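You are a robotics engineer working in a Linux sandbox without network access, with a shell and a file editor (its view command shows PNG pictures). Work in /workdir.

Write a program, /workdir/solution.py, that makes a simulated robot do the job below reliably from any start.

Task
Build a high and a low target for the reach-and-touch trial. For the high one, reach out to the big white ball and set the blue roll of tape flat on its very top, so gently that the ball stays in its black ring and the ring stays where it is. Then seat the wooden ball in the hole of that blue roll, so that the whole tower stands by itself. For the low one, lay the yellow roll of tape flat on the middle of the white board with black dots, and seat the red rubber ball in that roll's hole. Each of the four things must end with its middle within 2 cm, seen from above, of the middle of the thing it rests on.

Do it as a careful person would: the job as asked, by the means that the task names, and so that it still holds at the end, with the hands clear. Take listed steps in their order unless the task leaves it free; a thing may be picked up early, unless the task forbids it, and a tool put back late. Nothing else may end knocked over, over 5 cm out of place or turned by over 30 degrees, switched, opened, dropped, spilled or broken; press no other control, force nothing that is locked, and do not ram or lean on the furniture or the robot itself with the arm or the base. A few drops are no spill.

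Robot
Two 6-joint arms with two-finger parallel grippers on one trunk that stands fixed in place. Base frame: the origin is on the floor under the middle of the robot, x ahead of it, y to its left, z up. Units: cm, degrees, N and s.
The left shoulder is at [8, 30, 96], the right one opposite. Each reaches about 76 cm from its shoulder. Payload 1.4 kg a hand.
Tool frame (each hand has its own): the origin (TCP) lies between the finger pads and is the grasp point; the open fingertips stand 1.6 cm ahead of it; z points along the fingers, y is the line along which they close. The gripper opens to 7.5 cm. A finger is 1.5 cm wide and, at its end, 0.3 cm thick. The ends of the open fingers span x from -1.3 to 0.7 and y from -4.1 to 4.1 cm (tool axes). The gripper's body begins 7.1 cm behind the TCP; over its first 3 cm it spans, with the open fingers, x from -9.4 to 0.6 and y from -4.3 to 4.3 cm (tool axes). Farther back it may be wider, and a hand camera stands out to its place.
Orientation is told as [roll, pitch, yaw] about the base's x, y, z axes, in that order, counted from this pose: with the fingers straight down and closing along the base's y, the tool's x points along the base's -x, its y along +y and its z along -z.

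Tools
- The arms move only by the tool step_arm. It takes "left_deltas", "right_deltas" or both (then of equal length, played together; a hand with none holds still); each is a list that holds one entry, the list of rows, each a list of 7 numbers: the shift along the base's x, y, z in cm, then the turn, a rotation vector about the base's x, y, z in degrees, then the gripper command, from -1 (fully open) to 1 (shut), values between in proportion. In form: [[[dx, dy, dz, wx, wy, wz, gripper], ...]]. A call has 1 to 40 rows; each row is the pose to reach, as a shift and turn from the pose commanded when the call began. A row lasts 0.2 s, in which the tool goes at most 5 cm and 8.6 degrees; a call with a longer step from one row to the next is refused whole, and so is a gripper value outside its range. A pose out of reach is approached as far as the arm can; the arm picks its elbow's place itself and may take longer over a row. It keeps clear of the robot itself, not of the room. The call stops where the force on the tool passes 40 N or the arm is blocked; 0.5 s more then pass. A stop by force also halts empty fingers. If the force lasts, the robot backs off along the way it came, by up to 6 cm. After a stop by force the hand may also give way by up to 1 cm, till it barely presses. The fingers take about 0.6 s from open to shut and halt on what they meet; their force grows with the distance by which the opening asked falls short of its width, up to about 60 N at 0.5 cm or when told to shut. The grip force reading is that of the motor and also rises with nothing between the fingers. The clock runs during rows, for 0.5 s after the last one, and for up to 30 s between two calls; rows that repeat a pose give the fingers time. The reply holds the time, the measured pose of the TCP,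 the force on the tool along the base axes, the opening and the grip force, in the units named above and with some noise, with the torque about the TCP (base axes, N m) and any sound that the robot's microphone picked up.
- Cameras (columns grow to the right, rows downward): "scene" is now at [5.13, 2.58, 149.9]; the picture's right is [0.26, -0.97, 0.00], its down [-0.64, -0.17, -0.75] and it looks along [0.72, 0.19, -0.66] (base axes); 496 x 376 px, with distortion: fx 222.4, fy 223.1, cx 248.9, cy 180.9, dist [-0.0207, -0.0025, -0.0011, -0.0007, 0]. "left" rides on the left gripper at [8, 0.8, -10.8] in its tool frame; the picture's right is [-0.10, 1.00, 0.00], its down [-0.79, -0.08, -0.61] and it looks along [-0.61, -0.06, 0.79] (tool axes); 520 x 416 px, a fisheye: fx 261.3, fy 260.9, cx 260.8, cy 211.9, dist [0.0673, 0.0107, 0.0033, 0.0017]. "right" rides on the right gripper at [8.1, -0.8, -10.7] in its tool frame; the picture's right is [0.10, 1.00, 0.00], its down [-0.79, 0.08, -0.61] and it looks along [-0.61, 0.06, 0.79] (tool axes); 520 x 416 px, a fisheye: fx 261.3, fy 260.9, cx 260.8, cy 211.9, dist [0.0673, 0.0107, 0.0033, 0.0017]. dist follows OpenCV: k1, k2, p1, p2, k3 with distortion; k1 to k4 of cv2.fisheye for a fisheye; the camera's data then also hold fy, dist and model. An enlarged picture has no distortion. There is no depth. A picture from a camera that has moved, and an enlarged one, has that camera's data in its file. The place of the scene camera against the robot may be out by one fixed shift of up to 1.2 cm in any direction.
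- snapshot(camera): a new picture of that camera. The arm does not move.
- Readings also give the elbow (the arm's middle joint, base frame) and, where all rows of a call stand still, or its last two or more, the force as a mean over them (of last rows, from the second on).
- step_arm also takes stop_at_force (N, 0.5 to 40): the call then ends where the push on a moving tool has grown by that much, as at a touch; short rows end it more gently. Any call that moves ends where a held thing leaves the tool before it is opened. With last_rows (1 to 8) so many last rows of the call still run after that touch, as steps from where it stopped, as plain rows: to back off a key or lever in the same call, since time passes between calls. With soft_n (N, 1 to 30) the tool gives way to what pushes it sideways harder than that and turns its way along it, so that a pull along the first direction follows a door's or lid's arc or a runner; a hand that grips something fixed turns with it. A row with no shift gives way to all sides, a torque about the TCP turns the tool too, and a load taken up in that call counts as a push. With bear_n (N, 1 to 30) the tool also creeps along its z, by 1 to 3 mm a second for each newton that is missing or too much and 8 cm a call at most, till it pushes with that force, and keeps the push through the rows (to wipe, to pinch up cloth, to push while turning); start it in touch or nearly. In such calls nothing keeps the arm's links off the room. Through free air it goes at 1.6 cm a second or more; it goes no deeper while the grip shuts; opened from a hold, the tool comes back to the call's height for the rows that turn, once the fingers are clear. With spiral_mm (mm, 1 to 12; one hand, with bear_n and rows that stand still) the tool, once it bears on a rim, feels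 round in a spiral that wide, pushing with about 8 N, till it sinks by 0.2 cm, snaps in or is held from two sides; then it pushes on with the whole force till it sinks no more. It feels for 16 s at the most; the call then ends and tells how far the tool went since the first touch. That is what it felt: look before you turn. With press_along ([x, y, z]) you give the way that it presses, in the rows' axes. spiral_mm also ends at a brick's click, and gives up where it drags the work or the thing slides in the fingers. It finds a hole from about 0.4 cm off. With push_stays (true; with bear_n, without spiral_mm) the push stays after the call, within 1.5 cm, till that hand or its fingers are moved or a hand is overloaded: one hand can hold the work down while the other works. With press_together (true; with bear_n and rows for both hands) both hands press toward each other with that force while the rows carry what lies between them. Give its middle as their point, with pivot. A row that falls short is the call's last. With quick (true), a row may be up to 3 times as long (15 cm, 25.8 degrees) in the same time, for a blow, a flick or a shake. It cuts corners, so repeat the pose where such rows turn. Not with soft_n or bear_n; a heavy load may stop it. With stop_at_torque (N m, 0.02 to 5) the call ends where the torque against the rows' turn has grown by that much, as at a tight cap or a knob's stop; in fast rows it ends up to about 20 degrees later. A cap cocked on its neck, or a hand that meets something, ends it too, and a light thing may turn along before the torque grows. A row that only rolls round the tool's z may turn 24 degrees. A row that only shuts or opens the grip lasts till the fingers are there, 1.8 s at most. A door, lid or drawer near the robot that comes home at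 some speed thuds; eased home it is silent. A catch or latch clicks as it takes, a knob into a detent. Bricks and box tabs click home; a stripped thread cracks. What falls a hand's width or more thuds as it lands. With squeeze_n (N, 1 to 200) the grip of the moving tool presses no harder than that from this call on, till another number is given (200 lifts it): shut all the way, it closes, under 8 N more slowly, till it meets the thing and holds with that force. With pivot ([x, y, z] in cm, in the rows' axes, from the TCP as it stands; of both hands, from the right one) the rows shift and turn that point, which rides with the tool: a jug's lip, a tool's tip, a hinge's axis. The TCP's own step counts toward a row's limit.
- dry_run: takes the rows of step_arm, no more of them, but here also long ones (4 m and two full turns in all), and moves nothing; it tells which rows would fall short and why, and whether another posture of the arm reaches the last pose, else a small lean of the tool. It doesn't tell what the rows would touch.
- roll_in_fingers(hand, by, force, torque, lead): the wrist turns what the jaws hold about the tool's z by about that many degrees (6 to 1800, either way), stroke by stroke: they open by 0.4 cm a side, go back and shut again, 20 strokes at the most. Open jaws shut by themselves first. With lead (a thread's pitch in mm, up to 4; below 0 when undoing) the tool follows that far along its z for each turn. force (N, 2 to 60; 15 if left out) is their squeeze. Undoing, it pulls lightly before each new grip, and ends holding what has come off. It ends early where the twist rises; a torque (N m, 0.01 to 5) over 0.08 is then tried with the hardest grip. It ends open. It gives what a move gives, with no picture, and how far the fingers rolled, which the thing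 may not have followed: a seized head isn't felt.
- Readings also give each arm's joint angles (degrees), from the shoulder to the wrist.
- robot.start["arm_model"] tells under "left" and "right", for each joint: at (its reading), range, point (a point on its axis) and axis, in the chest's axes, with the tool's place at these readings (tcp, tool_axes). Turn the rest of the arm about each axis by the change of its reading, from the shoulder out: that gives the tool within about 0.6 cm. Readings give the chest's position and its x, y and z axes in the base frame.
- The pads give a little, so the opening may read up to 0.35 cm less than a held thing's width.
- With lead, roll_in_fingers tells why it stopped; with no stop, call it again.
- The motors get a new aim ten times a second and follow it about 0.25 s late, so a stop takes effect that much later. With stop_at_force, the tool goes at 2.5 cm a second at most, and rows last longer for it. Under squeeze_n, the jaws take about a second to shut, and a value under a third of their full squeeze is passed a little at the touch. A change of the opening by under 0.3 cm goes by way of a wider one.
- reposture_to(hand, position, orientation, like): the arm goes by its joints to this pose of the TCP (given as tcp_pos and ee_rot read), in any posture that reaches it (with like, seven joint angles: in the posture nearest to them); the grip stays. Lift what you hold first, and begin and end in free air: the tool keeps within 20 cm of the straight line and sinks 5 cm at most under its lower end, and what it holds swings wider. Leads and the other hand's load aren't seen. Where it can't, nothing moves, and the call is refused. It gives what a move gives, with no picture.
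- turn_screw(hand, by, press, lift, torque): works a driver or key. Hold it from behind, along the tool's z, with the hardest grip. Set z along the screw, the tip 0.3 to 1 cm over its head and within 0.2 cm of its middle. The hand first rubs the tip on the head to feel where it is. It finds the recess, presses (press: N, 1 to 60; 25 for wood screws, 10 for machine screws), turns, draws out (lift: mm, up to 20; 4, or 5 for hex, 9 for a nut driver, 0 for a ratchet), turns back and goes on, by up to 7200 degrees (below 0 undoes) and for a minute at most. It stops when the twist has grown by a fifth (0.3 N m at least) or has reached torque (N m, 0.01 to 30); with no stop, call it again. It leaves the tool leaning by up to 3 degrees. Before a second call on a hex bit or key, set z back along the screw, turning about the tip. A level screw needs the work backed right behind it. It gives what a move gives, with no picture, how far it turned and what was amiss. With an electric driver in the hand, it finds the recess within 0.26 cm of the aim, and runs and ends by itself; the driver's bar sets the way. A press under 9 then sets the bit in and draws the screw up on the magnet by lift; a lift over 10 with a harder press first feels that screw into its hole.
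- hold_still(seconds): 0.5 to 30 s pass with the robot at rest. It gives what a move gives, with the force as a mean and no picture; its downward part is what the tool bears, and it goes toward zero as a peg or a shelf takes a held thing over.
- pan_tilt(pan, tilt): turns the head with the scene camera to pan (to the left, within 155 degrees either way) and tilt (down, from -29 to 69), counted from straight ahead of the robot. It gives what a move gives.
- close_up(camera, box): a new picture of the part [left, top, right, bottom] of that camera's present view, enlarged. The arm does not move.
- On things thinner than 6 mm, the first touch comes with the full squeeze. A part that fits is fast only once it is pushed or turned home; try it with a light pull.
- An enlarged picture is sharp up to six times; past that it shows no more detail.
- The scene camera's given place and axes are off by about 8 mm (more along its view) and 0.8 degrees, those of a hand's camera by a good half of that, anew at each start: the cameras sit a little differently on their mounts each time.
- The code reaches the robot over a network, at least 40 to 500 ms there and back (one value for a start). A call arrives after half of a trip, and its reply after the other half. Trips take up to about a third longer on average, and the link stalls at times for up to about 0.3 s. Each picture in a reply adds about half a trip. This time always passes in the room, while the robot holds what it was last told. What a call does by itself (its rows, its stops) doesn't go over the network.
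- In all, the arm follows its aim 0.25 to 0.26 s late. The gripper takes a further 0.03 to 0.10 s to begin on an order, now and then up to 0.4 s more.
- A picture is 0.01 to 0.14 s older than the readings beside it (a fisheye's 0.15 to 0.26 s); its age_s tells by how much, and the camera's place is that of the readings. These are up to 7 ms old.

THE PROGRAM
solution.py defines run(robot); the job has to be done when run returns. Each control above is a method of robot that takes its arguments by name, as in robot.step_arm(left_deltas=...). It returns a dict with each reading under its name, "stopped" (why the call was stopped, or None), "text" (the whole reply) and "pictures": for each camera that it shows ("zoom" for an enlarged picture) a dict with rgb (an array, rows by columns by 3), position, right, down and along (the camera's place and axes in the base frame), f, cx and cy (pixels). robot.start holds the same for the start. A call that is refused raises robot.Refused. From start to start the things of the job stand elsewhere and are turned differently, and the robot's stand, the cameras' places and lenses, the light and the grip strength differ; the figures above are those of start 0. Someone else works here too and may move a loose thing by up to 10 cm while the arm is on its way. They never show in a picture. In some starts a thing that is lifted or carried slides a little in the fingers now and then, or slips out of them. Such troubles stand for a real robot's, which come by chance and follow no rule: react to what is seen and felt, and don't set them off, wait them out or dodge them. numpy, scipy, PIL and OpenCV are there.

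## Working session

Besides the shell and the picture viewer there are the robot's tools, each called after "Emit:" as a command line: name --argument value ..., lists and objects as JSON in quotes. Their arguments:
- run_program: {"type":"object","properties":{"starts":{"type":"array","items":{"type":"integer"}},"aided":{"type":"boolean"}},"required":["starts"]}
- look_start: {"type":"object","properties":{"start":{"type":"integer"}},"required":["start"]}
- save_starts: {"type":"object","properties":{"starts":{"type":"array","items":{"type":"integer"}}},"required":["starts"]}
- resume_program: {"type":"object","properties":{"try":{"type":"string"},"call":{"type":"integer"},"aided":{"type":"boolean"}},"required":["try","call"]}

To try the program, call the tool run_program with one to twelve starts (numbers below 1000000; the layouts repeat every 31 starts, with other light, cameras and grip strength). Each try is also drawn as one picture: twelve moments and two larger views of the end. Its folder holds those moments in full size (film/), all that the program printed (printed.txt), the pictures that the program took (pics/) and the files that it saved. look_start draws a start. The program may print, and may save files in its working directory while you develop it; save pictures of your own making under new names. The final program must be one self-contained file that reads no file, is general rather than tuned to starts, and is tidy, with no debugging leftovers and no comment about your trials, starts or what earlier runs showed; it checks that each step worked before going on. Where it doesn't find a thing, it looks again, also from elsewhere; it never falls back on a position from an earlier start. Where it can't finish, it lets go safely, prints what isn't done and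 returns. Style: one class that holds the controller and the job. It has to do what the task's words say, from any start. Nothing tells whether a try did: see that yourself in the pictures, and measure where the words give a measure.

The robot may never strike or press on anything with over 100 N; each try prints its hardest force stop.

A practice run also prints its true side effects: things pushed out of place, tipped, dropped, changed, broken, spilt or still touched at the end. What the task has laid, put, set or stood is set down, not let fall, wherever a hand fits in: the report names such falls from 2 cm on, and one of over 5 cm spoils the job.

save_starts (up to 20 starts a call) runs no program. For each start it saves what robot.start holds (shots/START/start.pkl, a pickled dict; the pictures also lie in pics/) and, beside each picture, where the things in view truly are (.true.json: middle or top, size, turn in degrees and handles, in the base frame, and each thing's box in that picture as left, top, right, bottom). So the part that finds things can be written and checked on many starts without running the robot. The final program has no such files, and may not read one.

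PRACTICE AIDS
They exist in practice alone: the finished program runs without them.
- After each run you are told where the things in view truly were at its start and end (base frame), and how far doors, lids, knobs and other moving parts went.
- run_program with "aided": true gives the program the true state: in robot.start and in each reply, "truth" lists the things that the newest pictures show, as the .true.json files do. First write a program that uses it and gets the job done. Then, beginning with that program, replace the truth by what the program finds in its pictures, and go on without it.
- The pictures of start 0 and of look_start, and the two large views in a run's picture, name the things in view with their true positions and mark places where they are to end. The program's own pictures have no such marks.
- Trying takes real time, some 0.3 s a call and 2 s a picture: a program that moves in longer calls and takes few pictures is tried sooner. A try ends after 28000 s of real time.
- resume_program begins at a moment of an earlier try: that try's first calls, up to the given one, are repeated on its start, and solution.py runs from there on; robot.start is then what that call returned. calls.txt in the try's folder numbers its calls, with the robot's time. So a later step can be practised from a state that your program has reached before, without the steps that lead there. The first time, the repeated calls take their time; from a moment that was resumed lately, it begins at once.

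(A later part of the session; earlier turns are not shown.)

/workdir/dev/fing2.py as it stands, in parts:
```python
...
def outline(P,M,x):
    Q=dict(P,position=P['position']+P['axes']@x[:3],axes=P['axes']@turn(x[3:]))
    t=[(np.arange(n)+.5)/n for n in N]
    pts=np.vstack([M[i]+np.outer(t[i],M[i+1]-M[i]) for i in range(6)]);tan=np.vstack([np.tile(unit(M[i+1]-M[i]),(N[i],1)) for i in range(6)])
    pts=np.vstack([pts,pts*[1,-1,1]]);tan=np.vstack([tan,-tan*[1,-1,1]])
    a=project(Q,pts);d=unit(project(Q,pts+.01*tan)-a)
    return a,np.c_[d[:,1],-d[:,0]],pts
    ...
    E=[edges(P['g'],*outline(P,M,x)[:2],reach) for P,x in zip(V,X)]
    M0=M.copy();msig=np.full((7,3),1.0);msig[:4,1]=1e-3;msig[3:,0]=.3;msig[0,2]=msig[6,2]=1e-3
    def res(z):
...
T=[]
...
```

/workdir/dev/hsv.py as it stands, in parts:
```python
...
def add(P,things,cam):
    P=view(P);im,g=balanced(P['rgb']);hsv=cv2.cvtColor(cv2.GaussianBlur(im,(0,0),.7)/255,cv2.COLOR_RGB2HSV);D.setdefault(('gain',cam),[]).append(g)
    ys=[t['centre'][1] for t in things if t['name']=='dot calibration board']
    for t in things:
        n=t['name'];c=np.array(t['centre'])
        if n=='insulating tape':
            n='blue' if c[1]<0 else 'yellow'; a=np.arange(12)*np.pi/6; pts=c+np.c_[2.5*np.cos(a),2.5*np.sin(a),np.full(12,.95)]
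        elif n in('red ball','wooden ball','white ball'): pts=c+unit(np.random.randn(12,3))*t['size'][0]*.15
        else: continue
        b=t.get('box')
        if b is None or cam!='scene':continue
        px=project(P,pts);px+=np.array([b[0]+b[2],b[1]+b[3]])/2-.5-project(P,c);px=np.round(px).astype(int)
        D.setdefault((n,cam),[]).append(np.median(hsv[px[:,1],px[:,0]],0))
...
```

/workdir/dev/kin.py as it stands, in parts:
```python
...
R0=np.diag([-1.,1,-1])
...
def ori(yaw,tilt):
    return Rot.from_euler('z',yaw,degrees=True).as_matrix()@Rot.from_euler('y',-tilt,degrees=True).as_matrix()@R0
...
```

View /workdir/pics/b.png

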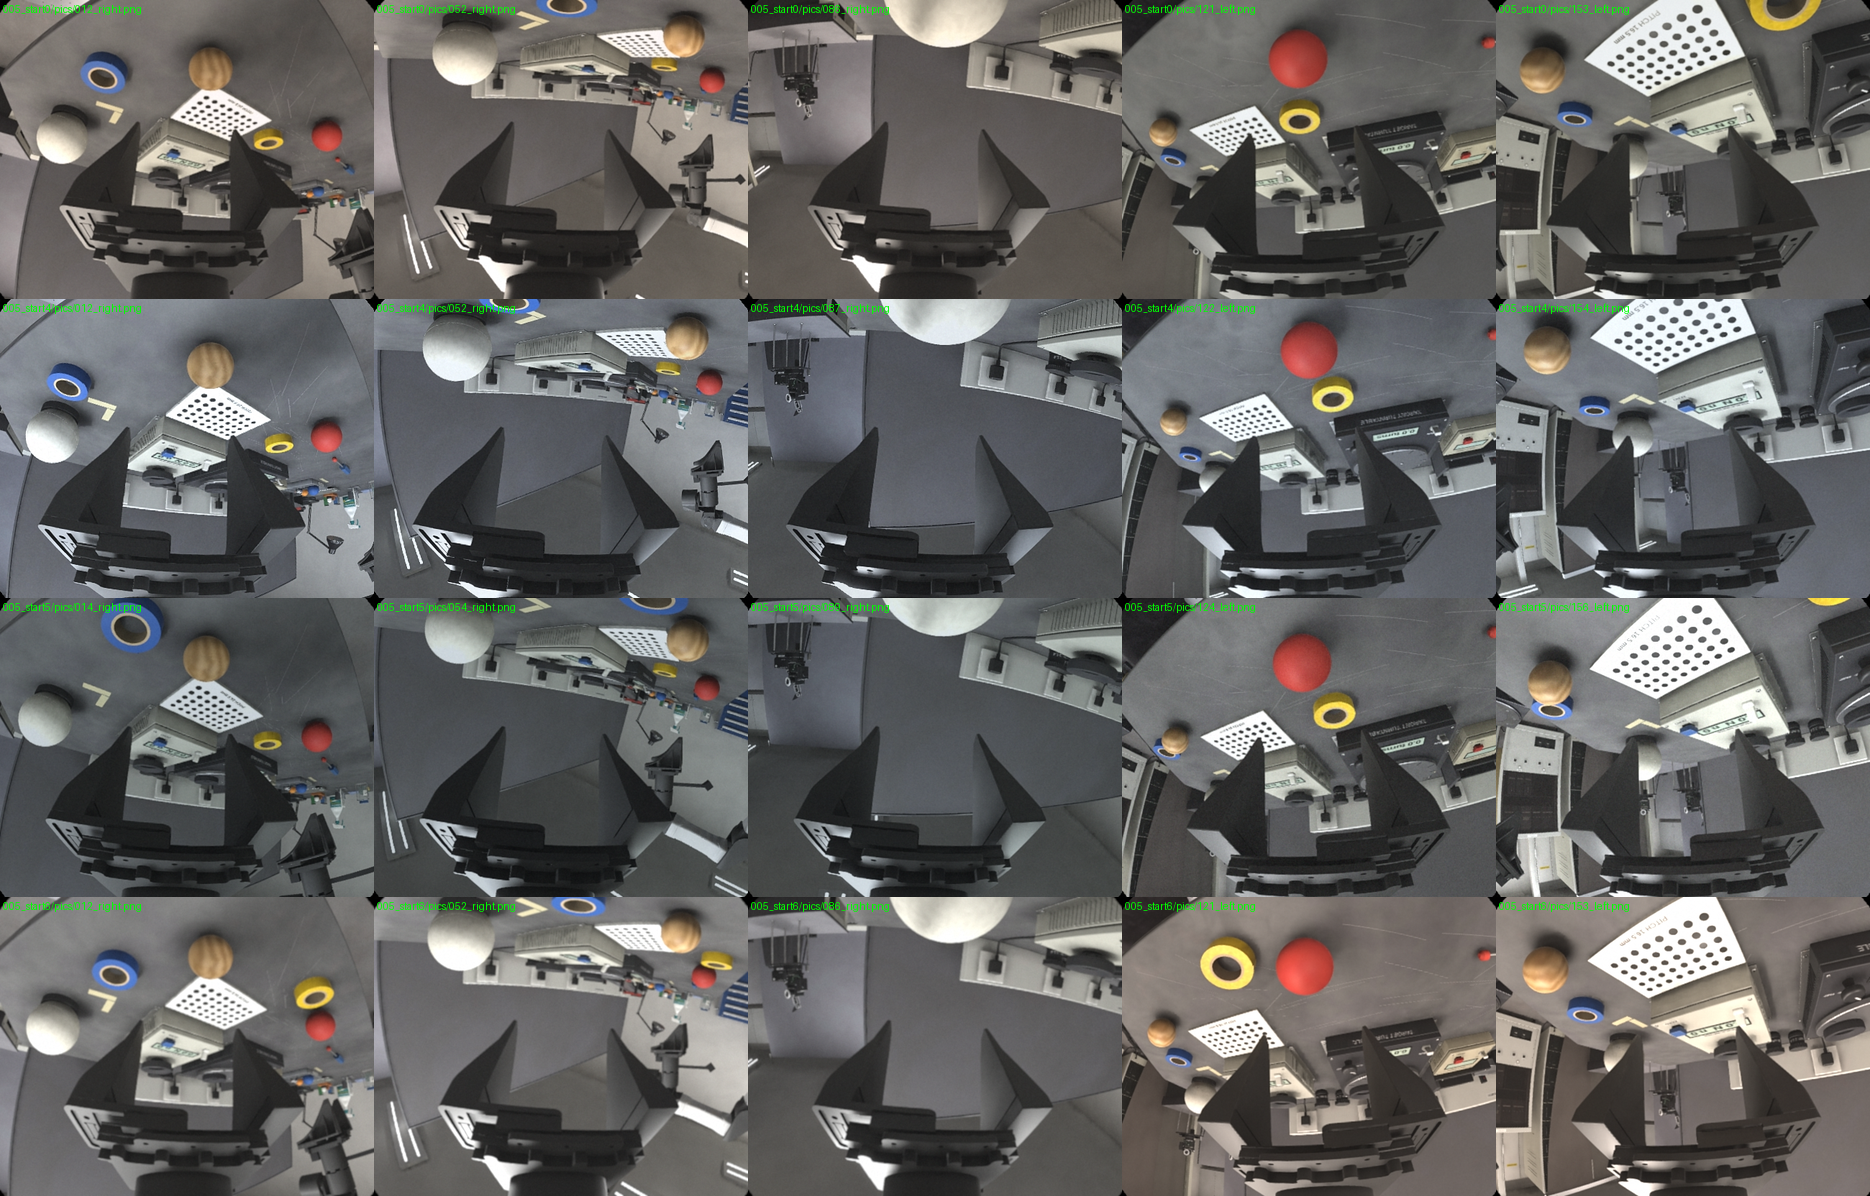

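```bash
cd /workdir/dev; sed -i 's/msig\[3:,0\]=.3/msig[4:,0]=1e-3;msig[3,2]=1e-3/; s/^M=np.array.*/M=np.array([(-3.5,3.75,-2.6),(-1.7,3.75,0.1),(-0.45,3.75,1.55),(0.55,3.75,1.57),(0.65,4.0,1.55),(0.68,4.45,-1.4),(0.65,5.95,-5.0)])/' fing2.py; python3 fing2.py | sed -n '6,13p'
cat > vision.py <<'E'
import cv2
import numpy as np
from scipy.ndimage import map_coordinates
from scipy.spatial.transform import Rotation

UP = np.array([0.0, 0.0, 1.0])

# Sizes of the things, cm.
RADIUS = {"white ball": 5.0, "wooden ball": 2.5, "red ball": 3.0, "blue roll": 3.1, "yellow roll": 3.1}
ROLL_HALF, ROLL_CORE, ROLL_HOLE = 0.95, 2.0, 1.7
DOTS = np.array([[(i - 3.5) * 1.65, (j - 2) * 1.65, 0.0] for i in range(8) for j in range(5)])

# Hue range, least saturation, and the mix of red, green and blue that peaks on the thing.
COLOUR = {
    "red ball": ((345, 375), 0.38, (1.0, -0.5, -0.5)),
    "wooden ball": ((18, 42), 0.27, (1.0, 0.0, -1.0)),
    "yellow roll": ((42, 66), 0.40, (0.5, 0.5, -1.0)),
    "blue roll": ((205, 238), 0.30, (-0.8, -0.2, 1.0)),
    "white ball": (None, None, (0.34, 0.33, 0.33)),
}

# Outline of one open finger as the hand camera sees it, tool frame, with samples a segment.
FINGER = np.array([[-3.5, 3.75, -2.6], [-1.7, 3.75, 0.1], [-0.45, 3.75, 1.55], [0.55, 3.75, 1.57],
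                   [0.65, 4.0, 1.5], [0.68, 4.45, -1.3], [0.65, 5.85, -5.0]])
FINGER_SAMPLES = (8, 6, 3, 2, 8, 10)


def unit(v):
    return v / (np.linalg.norm(v, axis=-1, keepdims=True) + 1e-12)


def flat(v):
    """Length of a vector seen from above."""
    return float(np.hypot(v[0], v[1]))


def turn(rotvec):
    return Rotation.from_rotvec(rotvec, degrees=True).as_matrix()


def turn_of(matrix):
    return Rotation.from_matrix(matrix).as_rotvec(degrees=True)


def angle(a, b):
    return float(np.degrees(np.arccos(np.clip(unit(a) @ unit(b), -1, 1))))


def across(axis):
    """Two unit vectors square to the axis and to each other."""
    a = unit(np.cross(axis, np.eye(3)[np.argmin(np.abs(axis))]))
    return np.array([a, np.cross(unit(axis), a)])


def prepare(picture):
    """The picture with its axes as a matrix and its colour cast taken out."""
    rgb = picture["rgb"].astype(np.float32) + 1
    grey = rgb.mean(2)
    plain = (grey > 30) & (grey < 235) & (np.ptp(rgb, axis=2) < 0.3 * grey)
    if plain.sum() > 500:
        rgb /= np.median(rgb[plain] / grey[plain, None], axis=0)
    rgb = cv2.GaussianBlur(rgb, (0, 0), 0.9)
    axes = np.array([picture["right"], picture["down"], picture["along"]], float).T
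    return dict(picture, img=rgb, hsv=cv2.cvtColor(rgb / 255, cv2.COLOR_RGB2HSV), axes=axes,
                position=np.array(picture["position"], float), hidden=np.zeros(grey.shape, np.float32))


def project(pic, points):
    v = (points - pic["position"]) @ pic["axes"]
    k = pic.get("dist")
    if pic.get("model") == "fisheye":
        r = np.hypot(v[..., 0], v[..., 1]) + 1e-9
        a = np.arctan2(r, v[..., 2])
        s = a * np.polyval([*k[::-1], 1], a * a) / r
        x, y = v[..., 0] * s, v[..., 1] * s
    else:
        z = np.maximum(v[..., 2], 1e-3)
        x, y = v[..., 0] / z, v[..., 1] / z
        if k is not None:
            r = x * x + y * y
            s = 1 + r * (k[0] + r * (k[1] + r * k[4]))
            x, y = (x * s + 2 * k[2] * x * y + k[3] * (r + 2 * x * x),
                    y * s + 2 * k[3] * x * y + k[2] * (r + 2 * y * y))
    return np.stack([pic["cx"] + pic["f"] * x, pic["cy"] + pic.get("fy", pic["f"]) * y], -1)


def rays(pic, pixels):
    xy = (np.reshape(pixels, (-1, 2)) - [pic["cx"], pic["cy"]]) / [pic["f"], pic.get("fy", pic["f"])]
    k = pic.get("dist")
    if pic.get("model") == "fisheye":
        r = a = np.linalg.norm(xy, axis=1) + 1e-9
        for _ in range(12):
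            a = r / np.polyval([*k[::-1], 1], a * a)
        v = np.c_[xy * (np.sin(a) / r)[:, None], np.cos(a)]
    else:
        if k is not None:
            xy = cv2.undistortPoints(xy[:, None], np.eye(3), np.asarray(k, float))[:, 0]
        v = np.c_[xy, np.ones(len(xy))]
    return unit(v @ pic["axes"].T)


def on_level(pic, pixels, z):
    """Where the pixels' rays meet the level z."""
    d = rays(pic, pixels)
    return pic["position"] + d * ((z - pic["position"][2]) / np.minimum(d[:, 2:], -0.02))


def sample(image, pixels, outside=0.0):
    return map_coordinates(image, [pixels[..., 1], pixels[..., 0]], order=1, cval=outside)


def in_sight(pic, pixels, margin=3):
    h, w = pic["hidden"].shape
    inside = ((pixels >= margin) & (pixels <= [w - 1 - margin, h - 1 - margin])).all(-1)
    return inside & (sample(pic["hidden"], pixels, 1.0) < 0.5)


def fit_outline(pic, image, outline, x, spread, reaches, step=2.0):
    """Moves an outline onto the edges where the image falls off outward.

    outline(x0) gives a function from the parameters to points in space, and the way outward at
    each. spread is how far each parameter may be from 0. Returns the parameters and the shares
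    of the outline that are in sight and that lie on an edge.
    """
    x = np.array(x, float)
    seen = hit = np.zeros(1)
    for reach in reaches:
        points, tangent, outward = outline(x)
        base = points(x)
        at = project(pic, base)
        along = unit(project(pic, base + 0.01 * tangent) - at)
        normal = along[:, ::-1] * [1, -1]
        normal *= np.sign(((project(pic, base + 0.01 * outward) - at) * normal).sum(1))[:, None]
        t = np.arange(-reach - 1, reach + 1.01, 0.5)
        line = at[:, None] + t[:, None] * normal[:, None]
        values = sample(image, line)
        fall = (values[:, :-2] - values[:, 2:]) * in_sight(pic, line[:, 1:-1])
        i, k = np.arange(len(at)), (fall * (1 - 0.4 * (t[1:-1] / reach) ** 2))[:, 1:-1].argmax(1) + 1
        a, b, c = fall[i, k - 1], fall[i, k], fall[i, k + 1]
        offset = t[k + 1] + 0.5 * np.clip((a - c) / np.minimum(2 * (a - 2 * b + c), -1e-6), -1, 1)
        edge, seen = at + offset[:, None] * normal, in_sight(pic, at)
        trust = seen * (b > step) * np.clip(b / (3 * step), 0, 1)
        if np.count_nonzero(trust) < 8:
            return x, 0.0, 0.0
        scale = max(0.5, reach / 4)
        for _ in range(3):
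            miss = [((project(pic, points(x + d)) - edge) * normal).sum(1)
                    for d in np.vstack([np.zeros(len(x)), 0.01 * np.eye(len(x))])]
            slope = (np.array(miss[1:]) - miss[0]) / 0.01
            weight = trust / (1 + (miss[0] / (2 * scale)) ** 2) ** 2 / scale ** 2
            stiff = 1 / np.square(spread)
            x -= np.linalg.solve((slope * weight) @ slope.T + np.diag(stiff), (slope * weight) @ miss[0] + stiff * x)
        hit = (trust > 0) & (np.abs(miss[0]) < 1.0)
    return x, float(seen.mean()), float(hit.mean())


def masks(pic, name):
    hue, saturation, value = np.moveaxis(pic["hsv"], 2, 0)
    hues, least, _ = COLOUR[name]
    if hues is None:
        return [(saturation < 0.2) & (value > level) for level in (0.52, 0.64, 0.76, 0.88)]
    return [((hue - hues[0]) % 360 < hues[1] - hues[0]) & (saturation > least) & (saturation * value > 0.07)]


def blobs(mask, least_area):
    mask = cv2.morphologyEx(mask.astype(np.uint8), cv2.MORPH_CLOSE, np.ones((3, 3), np.uint8))
    found = cv2.findContours(mask, cv2.RETR_EXTERNAL, cv2.CHAIN_APPROX_NONE)[0]
    found = sorted((c for c in found if cv2.contourArea(c) > least_area), key=cv2.contourArea, reverse=True)
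    return [c[:, 0].astype(float) for c in found[:12]]


def cone_through(pic, contour):
    """Way to the middle, and half angle, of the circle that most of the contour lies on."""
    d = rays(pic, contour)[in_sight(pic, contour, 2)]
    if len(d) < 12:
        return None
    rng = np.random.default_rng(0)
    first, gap = rng.integers(len(d), size=300), rng.integers(max(3, len(d) // 30), max(5, len(d) // 3), size=300)
    a, b, c = (d[(first + i * gap) % len(d)] for i in range(3))
    way = unit(np.cross(b - a, c - a))
    way *= np.sign((way * a).sum(1))[:, None]
    half = np.arccos(np.clip((way * a).sum(1), -1, 1))
    near = np.abs(np.arccos(np.clip(way @ d.T, -1, 1)) - half[:, None]) * pic["f"] < 1.0
    best = np.argmax(near.sum(1) * (half < 0.7) / np.sqrt(half + 10 / pic["f"]))
    return (way[best], half[best]) if 3 < half[best] * pic["f"] and half[best] < 0.7 else None


def ring(axis, count):
    a = np.arange(count) * 2 * np.pi / count
    return np.c_[np.cos(a), np.sin(a)] @ across(axis)


def fit_ball(pic, name, guess):
    radius, eye = RADIUS[name], pic["position"]

    def outline(x0):
        outward = ring(guess + x0 - eye, 90)

        def points(x):
            way = guess + x - eye
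            sine = min(radius / np.linalg.norm(way), 0.95)
            out = unit(outward - np.outer(outward @ unit(way), unit(way)))
            return guess + x + radius * (np.sqrt(1 - sine ** 2) * out - sine * unit(way))
        return points, np.cross(unit(guess + x0 - eye), outward), outward

    size = pic["f"] * radius / np.linalg.norm(guess - eye)
    x, seen, hit = fit_outline(pic, pic["img"] @ np.float32(COLOUR[name][2]), outline, np.zeros(3),
                               np.full(3, 20.0), (max(2, size // 10), 2.5, 2))
    return dict(centre=guess + x, axis=UP, seen=seen, hit=hit, body=guess + x + 0.6 * radius * ring(guess - eye, 16))


def fit_roll(pic, name, guess, axis, lean=10.0):
    radius, eye, plane = RADIUS[name], pic["position"], across(axis)
    spokes = ring(axis, 64)

    def outline(x0):
        swing = turn(x0[3:] @ plane)
        view = (eye - guess - x0[:3]) @ swing
        wall = spokes @ view > radius
        parts = []
        for side in (1, -1):
            face = side * view @ axis > ROLL_HALF
            e = spokes[wall != face]
            parts.append((radius * e + side * ROLL_HALF * axis, np.cross(axis, e), e + side * axis))
            if side * view @ axis - ROLL_HALF > 0.25 * np.linalg.norm(view):
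                e = spokes[::2]
                parts.append((ROLL_CORE * e + side * ROLL_HALF * axis, np.cross(axis, e), -e))
        level = view - axis * (view @ axis)
        if np.linalg.norm(level) > max(radius * 1.1, 0.3 * np.linalg.norm(view)):
            for side in (1, -1):
                e = turn(side * axis * np.degrees(np.arccos(radius / np.linalg.norm(level)))) @ unit(level)
                parts.append((radius * e + np.outer(np.linspace(-0.7, 0.7, 6), axis),
                              np.tile(axis, (6, 1)), np.tile(e, (6, 1))))
        local, tangent, outward = (np.vstack(p) for p in zip(*parts))
        return (lambda x: guess + x[:3] + local @ turn(x[3:] @ plane).T), tangent @ swing.T, outward @ swing.T

    size = pic["f"] * radius / np.linalg.norm(guess - eye)
    x, seen, hit = fit_outline(pic, pic["img"] @ np.float32(COLOUR[name][2]), outline, np.zeros(5),
                               np.array([5, 5, 5, lean, lean]), (max(2, size // 4), max(2, size // 7), 4, 2.5, 2))
    centre, swing = guess + x[:3], turn(x[3:] @ plane)
    return dict(centre=centre, axis=swing @ axis, seen=seen, hit=hit, body=centre + 2.8 * spokes[::4] @ swing.T)


def sound(pic, name, fit):
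    """Whether a fit lies on edges for most of its outline and has the thing's colour within."""
    if fit["hit"] < max(0.2, 0.55 * fit["seen"]):
        return False
    body = project(pic, fit["body"])
    body = body[in_sight(pic, body)]
    return len(body) < 3 or sample(masks(pic, name)[0].astype(np.float32), body).mean() > 0.5


def find(pic, name, likely, axes=(UP,), guess=None):
    """The best fit of the named ball or roll whose middle passes likely(), or None."""
    fits = []
    if guess is not None:
        fits.append(fit_ball(pic, name, guess) if "ball" in name else fit_roll(pic, name, guess, axes[0]))
    for mask in masks(pic, name):
        for contour in blobs(mask, 0.8 * (pic["f"] * RADIUS[name] / 130) ** 2):
            if "ball" in name:
                cone = cone_through(pic, contour)
                if cone:
                    centre = pic["position"] + cone[0] * RADIUS[name] / np.sin(cone[1])
                    if likely(centre, 2.5):
                        fits.append(fit_ball(pic, name, centre))
            else:
                d = rays(pic, cv2.convexHull(contour.astype(np.float32)))
                i, j = np.unravel_index(np.argmin(d @ d.T), (len(d), len(d)))
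                way = rays(pic, cv2.minAreaRect(contour.astype(np.float32))[0])[0]
                centre = pic["position"] + way * 2.05 * RADIUS[name] / np.linalg.norm(d[i] - d[j])
                if likely(centre, 2.5):
                    fits += [fit_roll(pic, name, centre, axis) for axis in axes]
    fits = [f for f in fits if sound(pic, name, f) and likely(f["centre"], 1.0)]
    return max(fits, key=lambda f: f["hit"], default=None)


def dark_dots(pic):
    """Middles of the dark spots that lie within one white patch, the patch with most of them."""
    grey = pic["img"].mean(2)
    light = cv2.dilate(grey, np.ones((25, 25), np.uint8))
    mask = ((grey > 0.72 * light) & (grey > 110) & (pic["hsv"][..., 1] < 0.25)).astype(np.uint8)
    contours, tree = cv2.findContours(mask, cv2.RETR_CCOMP, cv2.CHAIN_APPROX_NONE)
    groups = {}
    for contour, link in zip(contours, tree[0] if contours else []):
        m = cv2.moments(contour)
        if link[3] >= 0 and m["m00"] > 12:
            oval = 4 * np.pi * np.sqrt(max(m["mu20"] * m["mu02"] - m["mu11"] ** 2, 0)) / m["m00"]
            if m["m00"] > 0.96 * oval:
                groups.setdefault(link[3], []).append([m["m10"] / m["m00"], m["m01"] / m["m00"], m["m00"]])
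    dots = np.array(max(groups.values(), key=len, default=[[0, 0, 1]]))
    size = dots[:, 2] / np.median(dots[:, 2])
    return dots[(size > 0.45) & (size < 3), :2]


def find_dots(pic):
    """Middle and axes of the board's field of dots, or None."""
    dots = dark_dots(pic)
    if len(dots) < 14:
        return None
    spots = on_level(pic, dots, pic["position"][2] - 1)
    steps = spots[:, None] - spots[None]
    length = np.linalg.norm(steps, axis=2) + 1e3 * np.eye(len(dots))
    pitch = np.median(np.sort(length, 1)[:, :3])
    near = steps[length < 1.2 * pitch]
    heading = np.degrees(np.angle(np.sum((near[:, 0] + 1j * near[:, 1]) ** 4))) / 4
    spots = pic["position"] + (spots - pic["position"]) * 1.65 / pitch
    trials = []
    for axes in (turn(UP * heading), turn(UP * (heading + 90))):
        shifts = np.stack(np.meshgrid(np.arange(-4, 4, 0.25), np.arange(-3, 3, 0.25), [0]), -1).reshape(-1, 3)
        local = ((spots - spots.mean(0)) @ axes)[None] - shifts[:, None]
        cost = np.minimum(np.linalg.norm(local[:, :, None] - DOTS, axis=3).min(2), 1.0).sum(1)
        trials.append((cost.min(), spots.mean(0) + axes @ shifts[cost.argmin()], axes))
    _, centre, axes = min(trials, key=lambda trial: trial[0])
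    d = rays(pic, dots) @ pic["axes"]
    good = np.zeros(len(dots), bool)
    for slack in (0.6, 0.3, 0.12):
        model = (centre + DOTS @ axes.T - pic["position"]) @ pic["axes"]
        miss = np.linalg.norm(np.cross(d[:, None], model[None]), axis=2)
        good = miss.min(1) < slack
        if good.sum() < 12:
            return None
        pairs = DOTS[miss.argmin(1)[good]]
        spin, shift = cv2.solvePnPRefineLM(pairs, 300 * d[good, :2] / d[good, 2:], np.diag([300.0, 300, 1]), None,
                                           cv2.Rodrigues(pic["axes"].T @ axes)[0],
                                           ((centre - pic["position"]) @ pic["axes"])[:, None].copy())
        centre, axes = pic["position"] + pic["axes"] @ shift[:, 0], pic["axes"] @ cv2.Rodrigues(spin)[0]
    if good.mean() < 0.8 or (np.ptp(pairs, axis=0) < np.ptp(DOTS, axis=0) - 0.1).any():
        return None
    return dict(centre=centre, axes=axes, axis=axes[:, 2], n=int(good.sum()))


def finger_edges(opening=7.5):
    """Points, tangents and outward ways of both fingers' outlines in the tool frame."""
    points = np.vstack([a + np.outer((np.arange(n) + 0.5) / n, b - a)
                        for a, b, n in zip(FINGER, FINGER[1:], FINGER_SAMPLES)]) - [0, (7.5 - opening) / 2, 0]
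    tangent = np.repeat(unit(np.diff(FINGER, axis=0)), FINGER_SAMPLES, axis=0)
    outward = np.cross(tangent, [-0.5, 0.25, 0.8])
    return [np.vstack([v, v * [1, -1, 1]]) for v in (points, tangent, outward)]


def fit_mount(pic):
    """Place and axes of a hand camera in the tool frame, from the outline of the open fingers."""
    points, tangent, outward = finger_edges()
    eye, axes, dark = pic["position"], pic["axes"], -pic["img"].mean(2)
    normal = unit(project(pic, points + 0.01 * outward) - project(pic, points))
    side = np.arange(-1.2, 1.21, 0.1)
    shifts = np.stack(np.meshgrid(side, side, np.arange(-2.1, 2.11, 0.3)), -1).reshape(-1, 3)
    u, v = np.moveaxis(np.round(project(pic, points - (shifts @ axes.T)[:, None])).astype(int), 2, 0)
    down, right = np.gradient(-dark)
    score = np.clip(right[v, u] * normal[:, 0] + down[v, u] * normal[:, 1], -1, 4).mean(1)

    def moved(x):
        return eye + (points - eye - axes @ x[:3]) @ axes @ turn(x[3:]) @ axes.T

    x, _, hit = fit_outline(pic, dark, lambda x0: (moved, tangent, outward), [*shifts[score.argmax()], 0, 0, 0],
                            np.array([0.4, 0.4, 0.8, 0.3, 0.3, 0.3]), (3, 2, 2), step=1.5)
    return eye + axes @ x[:3], axes @ turn(x[3:]), hit
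E
cat > chk.py <<'E'
from kin import *
from vision import *
import time
np.set_printoptions(precision=2,suppress=True,linewidth=220)
def pose(r,h='right'): return np.array(r[h+'_tcp_pos']),Rot.from_euler('xyz',r[h+'_ee_rot'],degrees=True).as_matrix()@R0
def truth(T):
    D={}
    for t in T:
        n=t['name']
        if n=='insulating tape': n='blue roll' if t['centre'][1]<0 else 'yellow roll'
        if n=='dot calibration board': n='board'
        if n in RADIUS or n=='board': D[n]=np.array(t['centre'])+(0,0,.05*('roll' in n))
    return D
OUT=[]
for s in (0,4,5,6):
    log=pickle.load(open(f'../runs/005_start{s}/log.pkl','rb'));T=truth(log[0][1]['truth']);mount={}
    print('start',s)
    for n,r,t in log:
        if n=='step_arm': last=r
        if n=='close_up':
            P=prepare(r['pictures']['zoom'])
            c=min(T,key=lambda k:np.linalg.norm(project(P,T[k])-[248,187]))
            f=find_dots(P) if c=='board' else find(P,c,lambda p,k:np.linalg.norm(p-T[c])<6*k)
            print('  zoom',c,f and (f['centre']-T[c],np.degrees(f['axis'][:2]),round(f.get('hit',f.get('n')),2)))
        if n=='snapshot' and 'scene' not in r['pictures']:
            h=list(r['pictures'])[0];P=prepare(r['pictures'][h]);p,R=pose(last,h)
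            m=fit_mount(dict(P,position=R.T@(P['position']-p),axes=R.T@P['axes']))
            mount.setdefault(h,m)
            P['position']=p+R@mount[h][0];P['axes']=R@mount[h][1]
            F={c:find(P,c,lambda p,k:np.linalg.norm(p-T[c])<6*k) for c in RADIUS};F['board']=find_dots(P)
            OUT.append(dict(s=s,h=h,p=p,R=R,q=last[h+'_joint angles'],F=F,T=T,eye=P['position'],m=m))
pickle.dump(OUT,open('OUT.pkl','wb'))
E
time python3 chk.py
```

```text
777.418258040444 [0.03 0.06 0.27 0.03 0.11 0.05] [0.27 0.25 0.62 0.24 0.18 0.28]
[[-3.67  3.76 -2.6 ]
 [-1.85  3.75  0.17]
 [-0.59  3.75  1.56]
 [ 0.43  3.75  1.57]
 [ 0.65  3.92  1.34]
 [ 0.68  4.39 -1.37]
 [ 0.65  5.92 -5.  ]]
start 0
  zoom blue roll (array([ 0.64, -0.03,  0.6 ]), array([-0.81,  0.55]), 0.99)
  zoom white ball (array([ 0.61, -0.03,  0.7 ]), array([0., 0.]), 0.92)
  zoom wooden ball (array([0.79, 0.03, 0.33]), array([0., 0.]), 1.0)
  zoom yellow roll (array([0.72, 0.04, 0.4 ]), array([-0.57,  0.16]), 0.95)
  zoom board (array([1.12, 0.01, 0.86]), array([0.1, 0.4]), 40)
  zoom red ball (array([0.66, 0.04, 0.47]), array([0., 0.]), 1.0)
start 4
  zoom blue roll (array([-0.71, -1.59, -1.08]), array([0.47, 0.58]), 0.98)
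  zoom white ball (array([-0.6 , -1.77, -1.21]), array([0., 0.]), 0.93)
  zoom wooden ball (array([-0.23, -1.39, -1.28]), array([0., 0.]), 1.0)
  zoom yellow roll (array([-0.04, -1.44, -1.18]), array([0.05, 0.11]), 0.97)
  zoom board (array([ 0.1 , -1.47, -0.78]), array([0.79, 0.21]), 40)
  zoom red ball (array([-0.02, -1.24, -1.04]), array([0., 0.]), 1.0)
start 5
  zoom blue roll (array([-0.09, -0.8 ,  1.  ]), array([-1.65,  0.56]), 0.95)
  zoom white ball (array([-0.05, -0.61,  1.26]), array([0., 0.]), 1.0)
  zoom wooden ball (array([-0.06, -0.81,  0.73]), array([0., 0.]), 1.0)
  zoom yellow roll (array([-0.39, -0.79,  0.81]), array([-1.07,  0.16]), 0.98)
  zoom board (array([ 0.23, -0.77,  1.24]), array([-0.45,  0.5 ]), 40)
  zoom red ball (array([-0.41, -0.85,  0.75]), array([0., 0.]), 1.0)
start 6
  zoom blue roll (array([-2.13,  0.77,  1.21]), array([-0.06,  0.04]), 0.97)
  zoom white ball (array([-2.07,  0.81,  1.1 ]), array([0., 0.]), 0.93)
  zoom wooden ball (array([-2.05,  0.71,  1.16]), array([0., 0.]), 1.0)
  zoom yellow roll (array([-2.24,  0.74,  1.48]), array([-0.73, -0.81]), 0.94)
  zoom board (array([-1.77,  0.77,  1.64]), array([ 0.5 , -0.17]), 40)
  zoom red ball (array([-2.33,  0.66,  1.62]), array([0., 0.]), 1.0)
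real	0m14.053s
user	0m18.389s
sys	0m1.032s
```

```bash
cd /workdir/dev; cat > chk2.py <<'E'
from kin import *
from vision import *
np.set_printoptions(precision=1,suppress=True,linewidth=220,sign=' ',floatmode='fixed')
OUT=pickle.load(open('OUT.pkl','rb'))
for o in OUT:
    F={k:v for k,v in o['F'].items() if v};T=dict(o['T']);T['board']=T['board']+(0.4,0,.3)
    line=f"{o['s']}{o['h'][0]} {np.round(o['q']).astype(int)[[0,1,3,4,5,6]]} m={o['m'][0]*10} {o['m'][2]:.2f} {''.join(k[0]+k[1] for k in F):12s}"
    if len(F)>=3:
        def res(x):
            Re=turn(x[:3]);r=[]
            for k,f in F.items():
                d=f['centre']-o['eye'];D=np.linalg.norm(d);u=Re@d/D
                e=o['p']+x[3:]+Re@(f['centre']-o['p'])-T[k]
                r+=[(e-u*(e@u))/.05,[e@u/(D*D*.001)]]
            return np.concatenate(r)
        q=least_squares(res,np.zeros(6),loss='soft_l1');x=q.x;o['x']=x
        rad=[(o['p']+x[3:]+turn(x[:3])@(f['centre']-o['p'])-T[k])@unit(f['centre']-o['eye']) for k,f in F.items()]
        line+=f" base{x[:3]} tool{o['R'].T@x[:3]} dp{x[3:]} rad{np.array(rad)}"
    print(line)
pickle.dump(OUT,open('OUT2.pkl','wb'))
E
python3 chk2.py
```

```text
0r [27 17 86 47 89 -2] m=[  76.8   -6.8 -115.7] 0.78 whworeblyebo base[ 0.4 -0.7 -1.4] tool[ 0.7 -0.7  1.2] dp[-0.1 -0.0  0.0] rad[ 0.2  0.2  0.9  0.3  0.7  0.0]
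0r [ 16  23  82  40  90   0] m=[  76.8   -7.0 -115.6] 0.85 woblyebo     base[ 0.5 -0.8 -1.0] tool[ 0.4 -0.9  1.0] dp[-0.2  0.1  0.1] rad[ 0.2  0.1  0.6 -0.0]
0r [27 25 83 28 85 -5] m=[  77.0   -6.2 -116.0] 0.77 whworeyebo   base[ 0.8  0.0 -1.6] tool[ 0.6 -0.5  1.6] dp[-0.2 -0.1 -0.1] rad[ 2.4  0.2  0.4  0.4  0.0]
0r [ 24  24  80  62  83 -25] m=[  76.5   -6.9 -116.1] 0.93 whwoblyebo   base[ 0.2  0.9 -0.9] tool[-0.5  0.5  1.1] dp[-0.1 -0.2  0.4] rad[ 3.1 -0.2 -0.1  3.2 -0.3]
0r [  4   6 112  16  58 -27] m=[  76.7   -6.6 -116.0] 0.85 whworeblye   base[ 0.7  0.4 -0.9] tool[ 0.3 -0.2  1.1] dp[-0.2  0.0 -0.0] rad[ 0.2  0.3  0.9  0.1  1.2]
0r [ -3   5 120  -5  46 -22] m=[  76.5   -6.9 -116.2] 0.93 whworeblye   base[ 1.3  0.3 -0.7] tool[ 0.2 -0.7  1.3] dp[-0.3  0.1 -0.1] rad[ 0.2  0.3  1.0  0.2  1.7]
0r [  0  10 116 -13  66  -9] m=[  76.3   -6.8 -116.2] 0.89 wh          
0r [  7  20 101 -11  89  -1] m=[  76.7   -6.6 -116.0] 0.85 wh          
0r [ 7 34 79 -5 89 -1] m=[  76.4   -6.6 -116.1] 0.93 wh          
0r [  1  38  72   0  63 -10] m=[  76.6   -6.6 -116.1] 0.93 wh          
0r [-10  -7 113  23  82  -6] m=[  77.0   -7.0 -115.6] 0.85 whbl        
0l [ 16   8  94  52  90   0] m=[  72.1   11.2 -101.3] 0.62 woreblyebo   base[ 0.4  1.4  1.4] tool[-0.6  1.5 -1.2] dp[-0.2  0.4 -0.3] rad[ 0.6  0.1  1.8 -0.0  0.0]
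0l [17 23 79 48 89 -2] m=[  72.1   11.8 -102.0] 0.80 woreblyebo   base[ 0.3  1.6  1.4] tool[-0.5  1.6 -1.3] dp[-0.1  0.4 -0.4] rad[ 0.6 -0.1  1.6  0.0  0.1]
0l [28 29 74 38 89 -1] m=[  72.5   11.6 -101.5] 0.53 woblyebo     base[ 0.6  1.5  1.5] tool[-0.8  1.6 -1.3] dp[-0.1  0.6 -0.6] rad[ 0.3  0.9  0.2  0.0]
0l [ 28  23  80  49  79 -20] m=[  71.3   12.1 -101.8] 0.81 woblyebo     base[ 0.9  1.6  1.2] tool[-0.1  1.7 -1.3] dp[-0.2  0.4 -0.5] rad[ 0.5  1.3 -0.1  0.0]
0l [ 15  -2 118  12  70 -16] m=[  72.0   12.1 -102.2] 0.85 whwoblyebo   base[ 0.1  2.0  1.2] tool[-0.3  1.6 -1.7] dp[-0.2  0.2 -0.7] rad[ 0.0  0.6  1.5 -0.1 -0.0]
4r [ 18  25  76  50  84 -10] m=[  75.2   -2.0 -103.8] 0.85 whworeblyebo base[ 0.9 -1.3  1.1] tool[-0.7 -1.6 -0.9] dp[-0.1 -0.1  0.1] rad[ 0.2  0.2  0.7  0.3  0.8  0.0]
4r [ 8 32 68 45 86 -6] m=[  75.2   -2.2 -103.2] 0.92 woblyebo     base[ 0.8 -1.6  1.5] tool[-1.1 -1.7 -1.0] dp[-0.1  0.0  0.1] rad[ 0.1  0.2  0.8 -0.0]
4r [ 19  32  72  32  79 -11] m=[  75.5   -2.7 -103.4] 0.85 reyebo       base[ 0.8 -1.6  1.1] tool[-0.6 -1.8 -1.0] dp[-0.2 -0.1 -0.0] rad[ 0.5  0.6  0.1]
4r [ 15  32  69  68  81 -34] m=[  75.1   -2.2 -103.5] 0.97 woblbo       base[ 2.0 -0.7  1.4] tool[-1.1 -2.0 -1.2] dp[-0.0  0.0  0.1] rad[ 0.1  0.2 -0.1]
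4r [ -4  17  97  23  52 -34] m=[  75.1   -2.4 -103.6] 0.97 whworeblye   base[ 1.2 -1.7  1.4] tool[-0.9 -2.1 -1.1] dp[-0.1 -0.0  0.2] rad[ 0.2  0.3  0.9  0.2  1.6]
4r [-10  17 104   2  40 -27] m=[  74.9   -2.3 -103.6] 0.93 whworeye     base[ 0.9 -1.8  1.4] tool[-1.1 -1.9 -1.1] dp[-0.2 -0.0  0.3] rad[ 0.3  0.2  0.9  1.7]
4r [ -7  21 101  -9  60 -12] m=[  75.1   -2.3 -103.6] 0.92 whbo        
4r [ 0 30 86 -7 82 -3] m=[  75.1   -2.4 -103.6] 0.89 wh          
4r [ 1 46 58  4 83 -2] m=[  75.0   -2.4 -103.5] 0.93 wh          
4r [ -4  55  42  14  58 -12] m=[  75.1   -2.2 -103.7] 0.93 wh          
4r [-16   7 100  24  78 -11] m=[  75.2   -2.4 -103.6] 0.96 whbl        
4l [ 20  23  75  58  92   5] m=[  75.8   10.8 -104.6] 0.74 woreblyebo   base[-1.9 -4.9  0.8] tool[ 0.1 -5.3 -1.0] dp[-0.4 -0.6  0.5] rad[ 0.9  0.1  2.4  0.0  0.1]
4l [ 21  41  50  59  91   1] m=[  75.9   10.8 -104.2] 0.92 woblyebo     base[-1.8 -4.9  0.9] tool[-0.4 -5.2 -0.9] dp[-0.6 -0.6  0.6] rad[ 0.6  1.8 -0.1  0.1]
4l [ 30  54  32  54  90   1] m=[  75.9   10.9 -104.6] 0.92 woblbo       base[-3.0 -4.4  0.7] tool[-0.1 -5.3 -0.8] dp[-0.8 -0.6  0.8] rad[ 0.3  1.2  0.1]
4l [ 30  41  53  59  80 -17] m=[  75.8   10.0 -104.1] 0.76 whwoblyebo   base[-2.6 -3.4  0.8] tool[-1.2 -4.2 -0.3] dp[-0.6 -0.9  0.4] rad[ 1.0  0.4  1.9 -0.0  0.0]
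4l [ 20  12 104  11  74 -12] m=[  75.9   10.5 -104.7] 0.95 whwoblbo     base[-2.2 -3.6  0.4] tool[-0.7 -4.2  0.4] dp[-0.8 -0.8  1.2] rad[ 2.3  0.7  2.8  0.1]
5r [ 37  14  90  46  93   6] m=[  78.7   -2.0 -108.0] 0.82 whworeblyebo base[ 0.1 -4.3  3.6] tool[ 0.0 -3.8 -4.2] dp[-0.3  0.6  0.5] rad[ 0.2  0.2  0.8  0.0  0.5  0.0]
5r [ 25  16  91  38  95   8] m=[  78.6   -1.9 -108.0] 0.89 whwoblyebo   base[-0.6 -4.3  3.8] tool[-0.8 -3.9 -4.1] dp[-0.1  0.7  0.3] rad[ 4.0  0.6  0.5  0.8  0.4]
5r [ 36  21  88  26  91   1] m=[  78.5   -2.3 -108.1] 0.93 reyebo       base[-0.6 -5.2  2.6] tool[ 0.6 -3.9 -4.3] dp[-0.4  0.5  0.7] rad[ 0.6  0.4  0.1]
5r [ 34  19  87  60  86 -15] m=[  78.5   -2.2 -108.2] 0.97 woblbo       base[ 1.5 -3.6  4.6] tool[ 0.5 -3.5 -4.8] dp[-0.0  0.8  0.3] rad[ 0.2  0.1 -0.0]
5r [ 14  -4 122  11  65 -19] m=[  78.7   -2.0 -108.0] 0.91 whworeblye   base[-1.3 -5.7  2.6] tool[ 0.8 -3.1 -5.6] dp[-0.2  0.3  0.9] rad[ 0.2  0.2  1.1  0.0  1.6]
5r [  6  -6 131  -9  54 -16] m=[  78.6   -1.8 -108.1] 0.88 whworeye     base[-1.9 -6.2  1.6] tool[ 0.5 -3.0 -6.0] dp[-0.4  0.2  1.0] rad[ 0.1  0.3  1.2  1.6]
5r [  9   1 127 -16  74  -6] m=[  78.3   -2.0 -108.4] 0.93 wh          
5r [ 15  12 112 -14  96   2] m=[  78.4   -2.0 -108.3] 0.91 wh          
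5r [ 14  25  93 -10  96   2] m=[  78.3   -1.9 -108.3] 0.91 wh          
5r [ 7 27 90 -7 69 -7] m=[  78.5   -2.2 -108.4] 0.93 wh          
5r [  0 -19 123  25  90   0] m=[  78.5   -2.1 -108.1] 0.99 whbl        
5l [  8  -4 107  52  87  -6] m=[  77.1    7.1 -102.7] 0.74 woreyebo     base[ 0.8  0.3 -3.4] tool[ 0.8  0.5  3.3] dp[-0.1  0.2 -0.4] rad[ 0.8  0.1  0.1  0.1]
5l [12 10 96 45 86 -6] m=[  77.3    6.4 -102.3] 0.84 woreyebo     base[ 1.0  0.3 -3.5] tool[ 1.0  0.6  3.5] dp[ 0.1  0.3 -0.5] rad[ 0.7 -0.2  0.1  0.2]
5l [25 14 96 31 86 -4] m=[  77.4    6.1 -102.4] 0.68 wobo        
5l [ 24   8  99  46  78 -23] m=[  76.7    6.7 -102.1] 0.91 whwoyebo     base[ 1.3 -0.2 -3.3] tool[ 0.8  0.8  3.3] dp[ 0.0  0.1 -0.5] rad[ 0.5  0.4 -0.1  0.0]
5l [  7 -15 129  16  64 -21] m=[  77.1    6.4 -102.5] 0.92 whwoyebo     base[ 1.8 -0.8 -2.7] tool[ 1.1  0.5  3.0] dp[ 0.0 -0.1 -0.6] rad[ 0.4  0.5 -0.2  0.0]
6r [ 30   8  97  44  90   0] m=[  77.8   -9.3 -114.7] 0.81 whworeblyebo base[ 2.7 -0.5  1.4] tool[-2.5 -1.8 -0.2] dp[-0.3  0.1  0.2] rad[ 0.2  0.1  1.1  0.3  0.3  0.1]
6r [ 18  12  98  36  92   2] m=[  77.9   -9.3 -114.3] 0.84 woblbo       base[ 2.8 -1.2  2.3] tool[-3.2 -1.9 -0.5] dp[-0.3  0.1  0.3] rad[ 0.1  0.2 -0.1]
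6r [30 15 96 24 87 -3] m=[  78.3   -9.4 -114.8] 0.77 whworeyebo   base[ 2.3 -0.6  1.6] tool[-2.2 -1.8 -0.1] dp[-0.5 -0.2  0.2] rad[ 2.0 -0.1  0.8  0.4  0.0]
6r [ 28  13  94  58  84 -22] m=[  77.8   -9.0 -114.7] 0.95 wobl        
6r [  4  -5 123  16  58 -27] m=[  78.2   -8.8 -114.6] 0.89 whworeblye   base[ 2.0 -1.7  2.2] tool[-1.9 -2.6 -1.2] dp[-0.4 -0.0  0.7] rad[ 0.3  0.5  2.1  0.2  0.9]
6r [ -4  -6 131  -5  45 -22] m=[  78.0   -9.1 -114.9] 0.88 whworeye     base[ 1.1 -2.2  2.6] tool[-2.2 -2.3 -1.7] dp[-0.7 -0.1  0.8] rad[ 0.1  0.3  1.8  1.0]
6r [  0   0 127 -14  66  -9] m=[  77.6   -9.1 -115.3] 0.93 wh          
6r [  8  10 114 -14  90   0] m=[  78.0   -9.2 -114.9] 0.91 wh          
6r [  8  23  96 -11  90   0] m=[  77.7   -9.2 -115.0] 0.95 wh          
6r [ 1 26 90 -7 63 -9] m=[  77.6   -9.3 -115.3] 0.95 wh          
6r [-11 -18 122  26  81  -7] m=[  77.8   -9.4 -114.7] 0.95 whbl        
6l [ 18  -2 106  51  91   3] m=[  79.3    3.9 -108.2] 0.78 woreblyebo   base[ 0.6  1.4  4.3] tool[-2.0  1.5 -3.8] dp[-0.1  0.4 -0.6] rad[ 0.9  0.1  1.9  0.1  0.2]
6l [ 20  13  93  44  90   0] m=[  79.6    4.4 -108.2] 0.80 woreblbo     base[ 0.4  1.8  4.3] tool[-1.9  1.9 -3.9] dp[-0.1  0.5 -0.7] rad[ 0.7  0.0  1.4  0.2]
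6l [ 32  19  89  33  91   1] m=[  79.4    3.8 -108.6] 0.82 woblbo       base[ 0.4  1.9  4.3] tool[-2.3  1.8 -3.7] dp[ 0.1  0.7 -1.0] rad[ 0.3  0.8  0.1]
6l [ 31  12  93  46  81 -17] m=[  79.6    4.5 -108.1] 0.88 whwoyebo     base[ 1.9  2.7  4.4] tool[-1.4  3.2 -4.2] dp[-0.1  0.7 -0.6] rad[ 1.4  0.4  0.4 -0.2]
6l [ 17 -13 128  12  72 -14] m=[  79.4    4.4 -108.5] 0.86 woreblyebo   base[-0.8  3.6  3.5] tool[-1.1  2.2 -4.4] dp[ 0.0  0.3 -1.2] rad[ 0.5  0.0  2.3 -0.0  0.1]
```

```bash
cd /workdir; python3 - <<'E'
k=open('dev/kin.py').read().split("if __name__")[0]
open('solution.py','w').write(k+'''
def run(robot):
    log=[('start',robot.start,None)]
    S={'r':robot.start}
    def call(name,tag=None,**k):
        r=getattr(robot,name)(**k); log.append((name,r,tag))
        if 'left_tcp_pos' in r: S['r']=r
        return r
    def pose(h):
        r=S['r']; return np.array(r[h+'_tcp_pos']),Rot.from_euler('xyz',r[h+'_ee_rot'],degrees=True).as_matrix()@R0
    def move(h,p,R,g=-1):
        p0,Rn=pose(h); d=np.array(p)-p0; w=np.degrees(Rot.from_matrix(R@Rn.T).as_rotvec())
        n=int(max(np.linalg.norm(d)/3,np.linalg.norm(w)/6))+1
        rows=[[*(d*(i+1)/n),*(w*(i+1)/n),g] for i in range(n)]
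        r=call('step_arm',**{h+'_deltas':[[[float(x) for x in q] for q in rows]]})
    for h,s in(('left',1),('right',-1)):
        move(h,pose(h)[0]+(0,0,12),ori(0,10))
        move(h,(32,46*s,103),ori(25*s,25))
    call('pan_tilt',pan=-3,tilt=52)
    call('snapshot',camera='scene')
    call('close_up',camera='scene',box=[98,74,398,302])
    pickle.dump(log,open('log.pkl','wb'))
''')
E
cd dev; python3 - <<'E'
from vision import *
import pickle
d=pickle.load(open('../shots/0/start.pkl','rb'))
S=prepare(d['pictures']['scene']);R=prepare(d['pictures']['right'])
for a,b in [((1178/3,898/3),(178,148)),((1245/3,1060/3),(148,48))]:
    u=rays(S,np.array(a))[0];v=rays(R,np.array(b))[0]
    t=np.linalg.lstsq(np.c_[u,-v],R['position']-S['position'],rcond=None)[0];print(S['position']+t[0]*u,R['position']+t[1]*v)
print(on_level(S,np.array([(965,905),(1187,670),(1125,462),(420,750)])/3,85))
E
```

```text
[ 51.02758016 -42.72791695  59.74437666] [ 50.17419829 -42.91311625  59.40299842]
[ 34.09458512 -46.53069291  60.19918623] [ 34.09114876 -46.53683086  60.20143712]
[[ 32.70836149 -10.78853399  85.        ]
 [ 66.97385673 -36.48059327  85.        ]
 [112.31469226 -35.8556927   85.        ]
 [ 33.70989665  47.06969904  85.        ]]
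```

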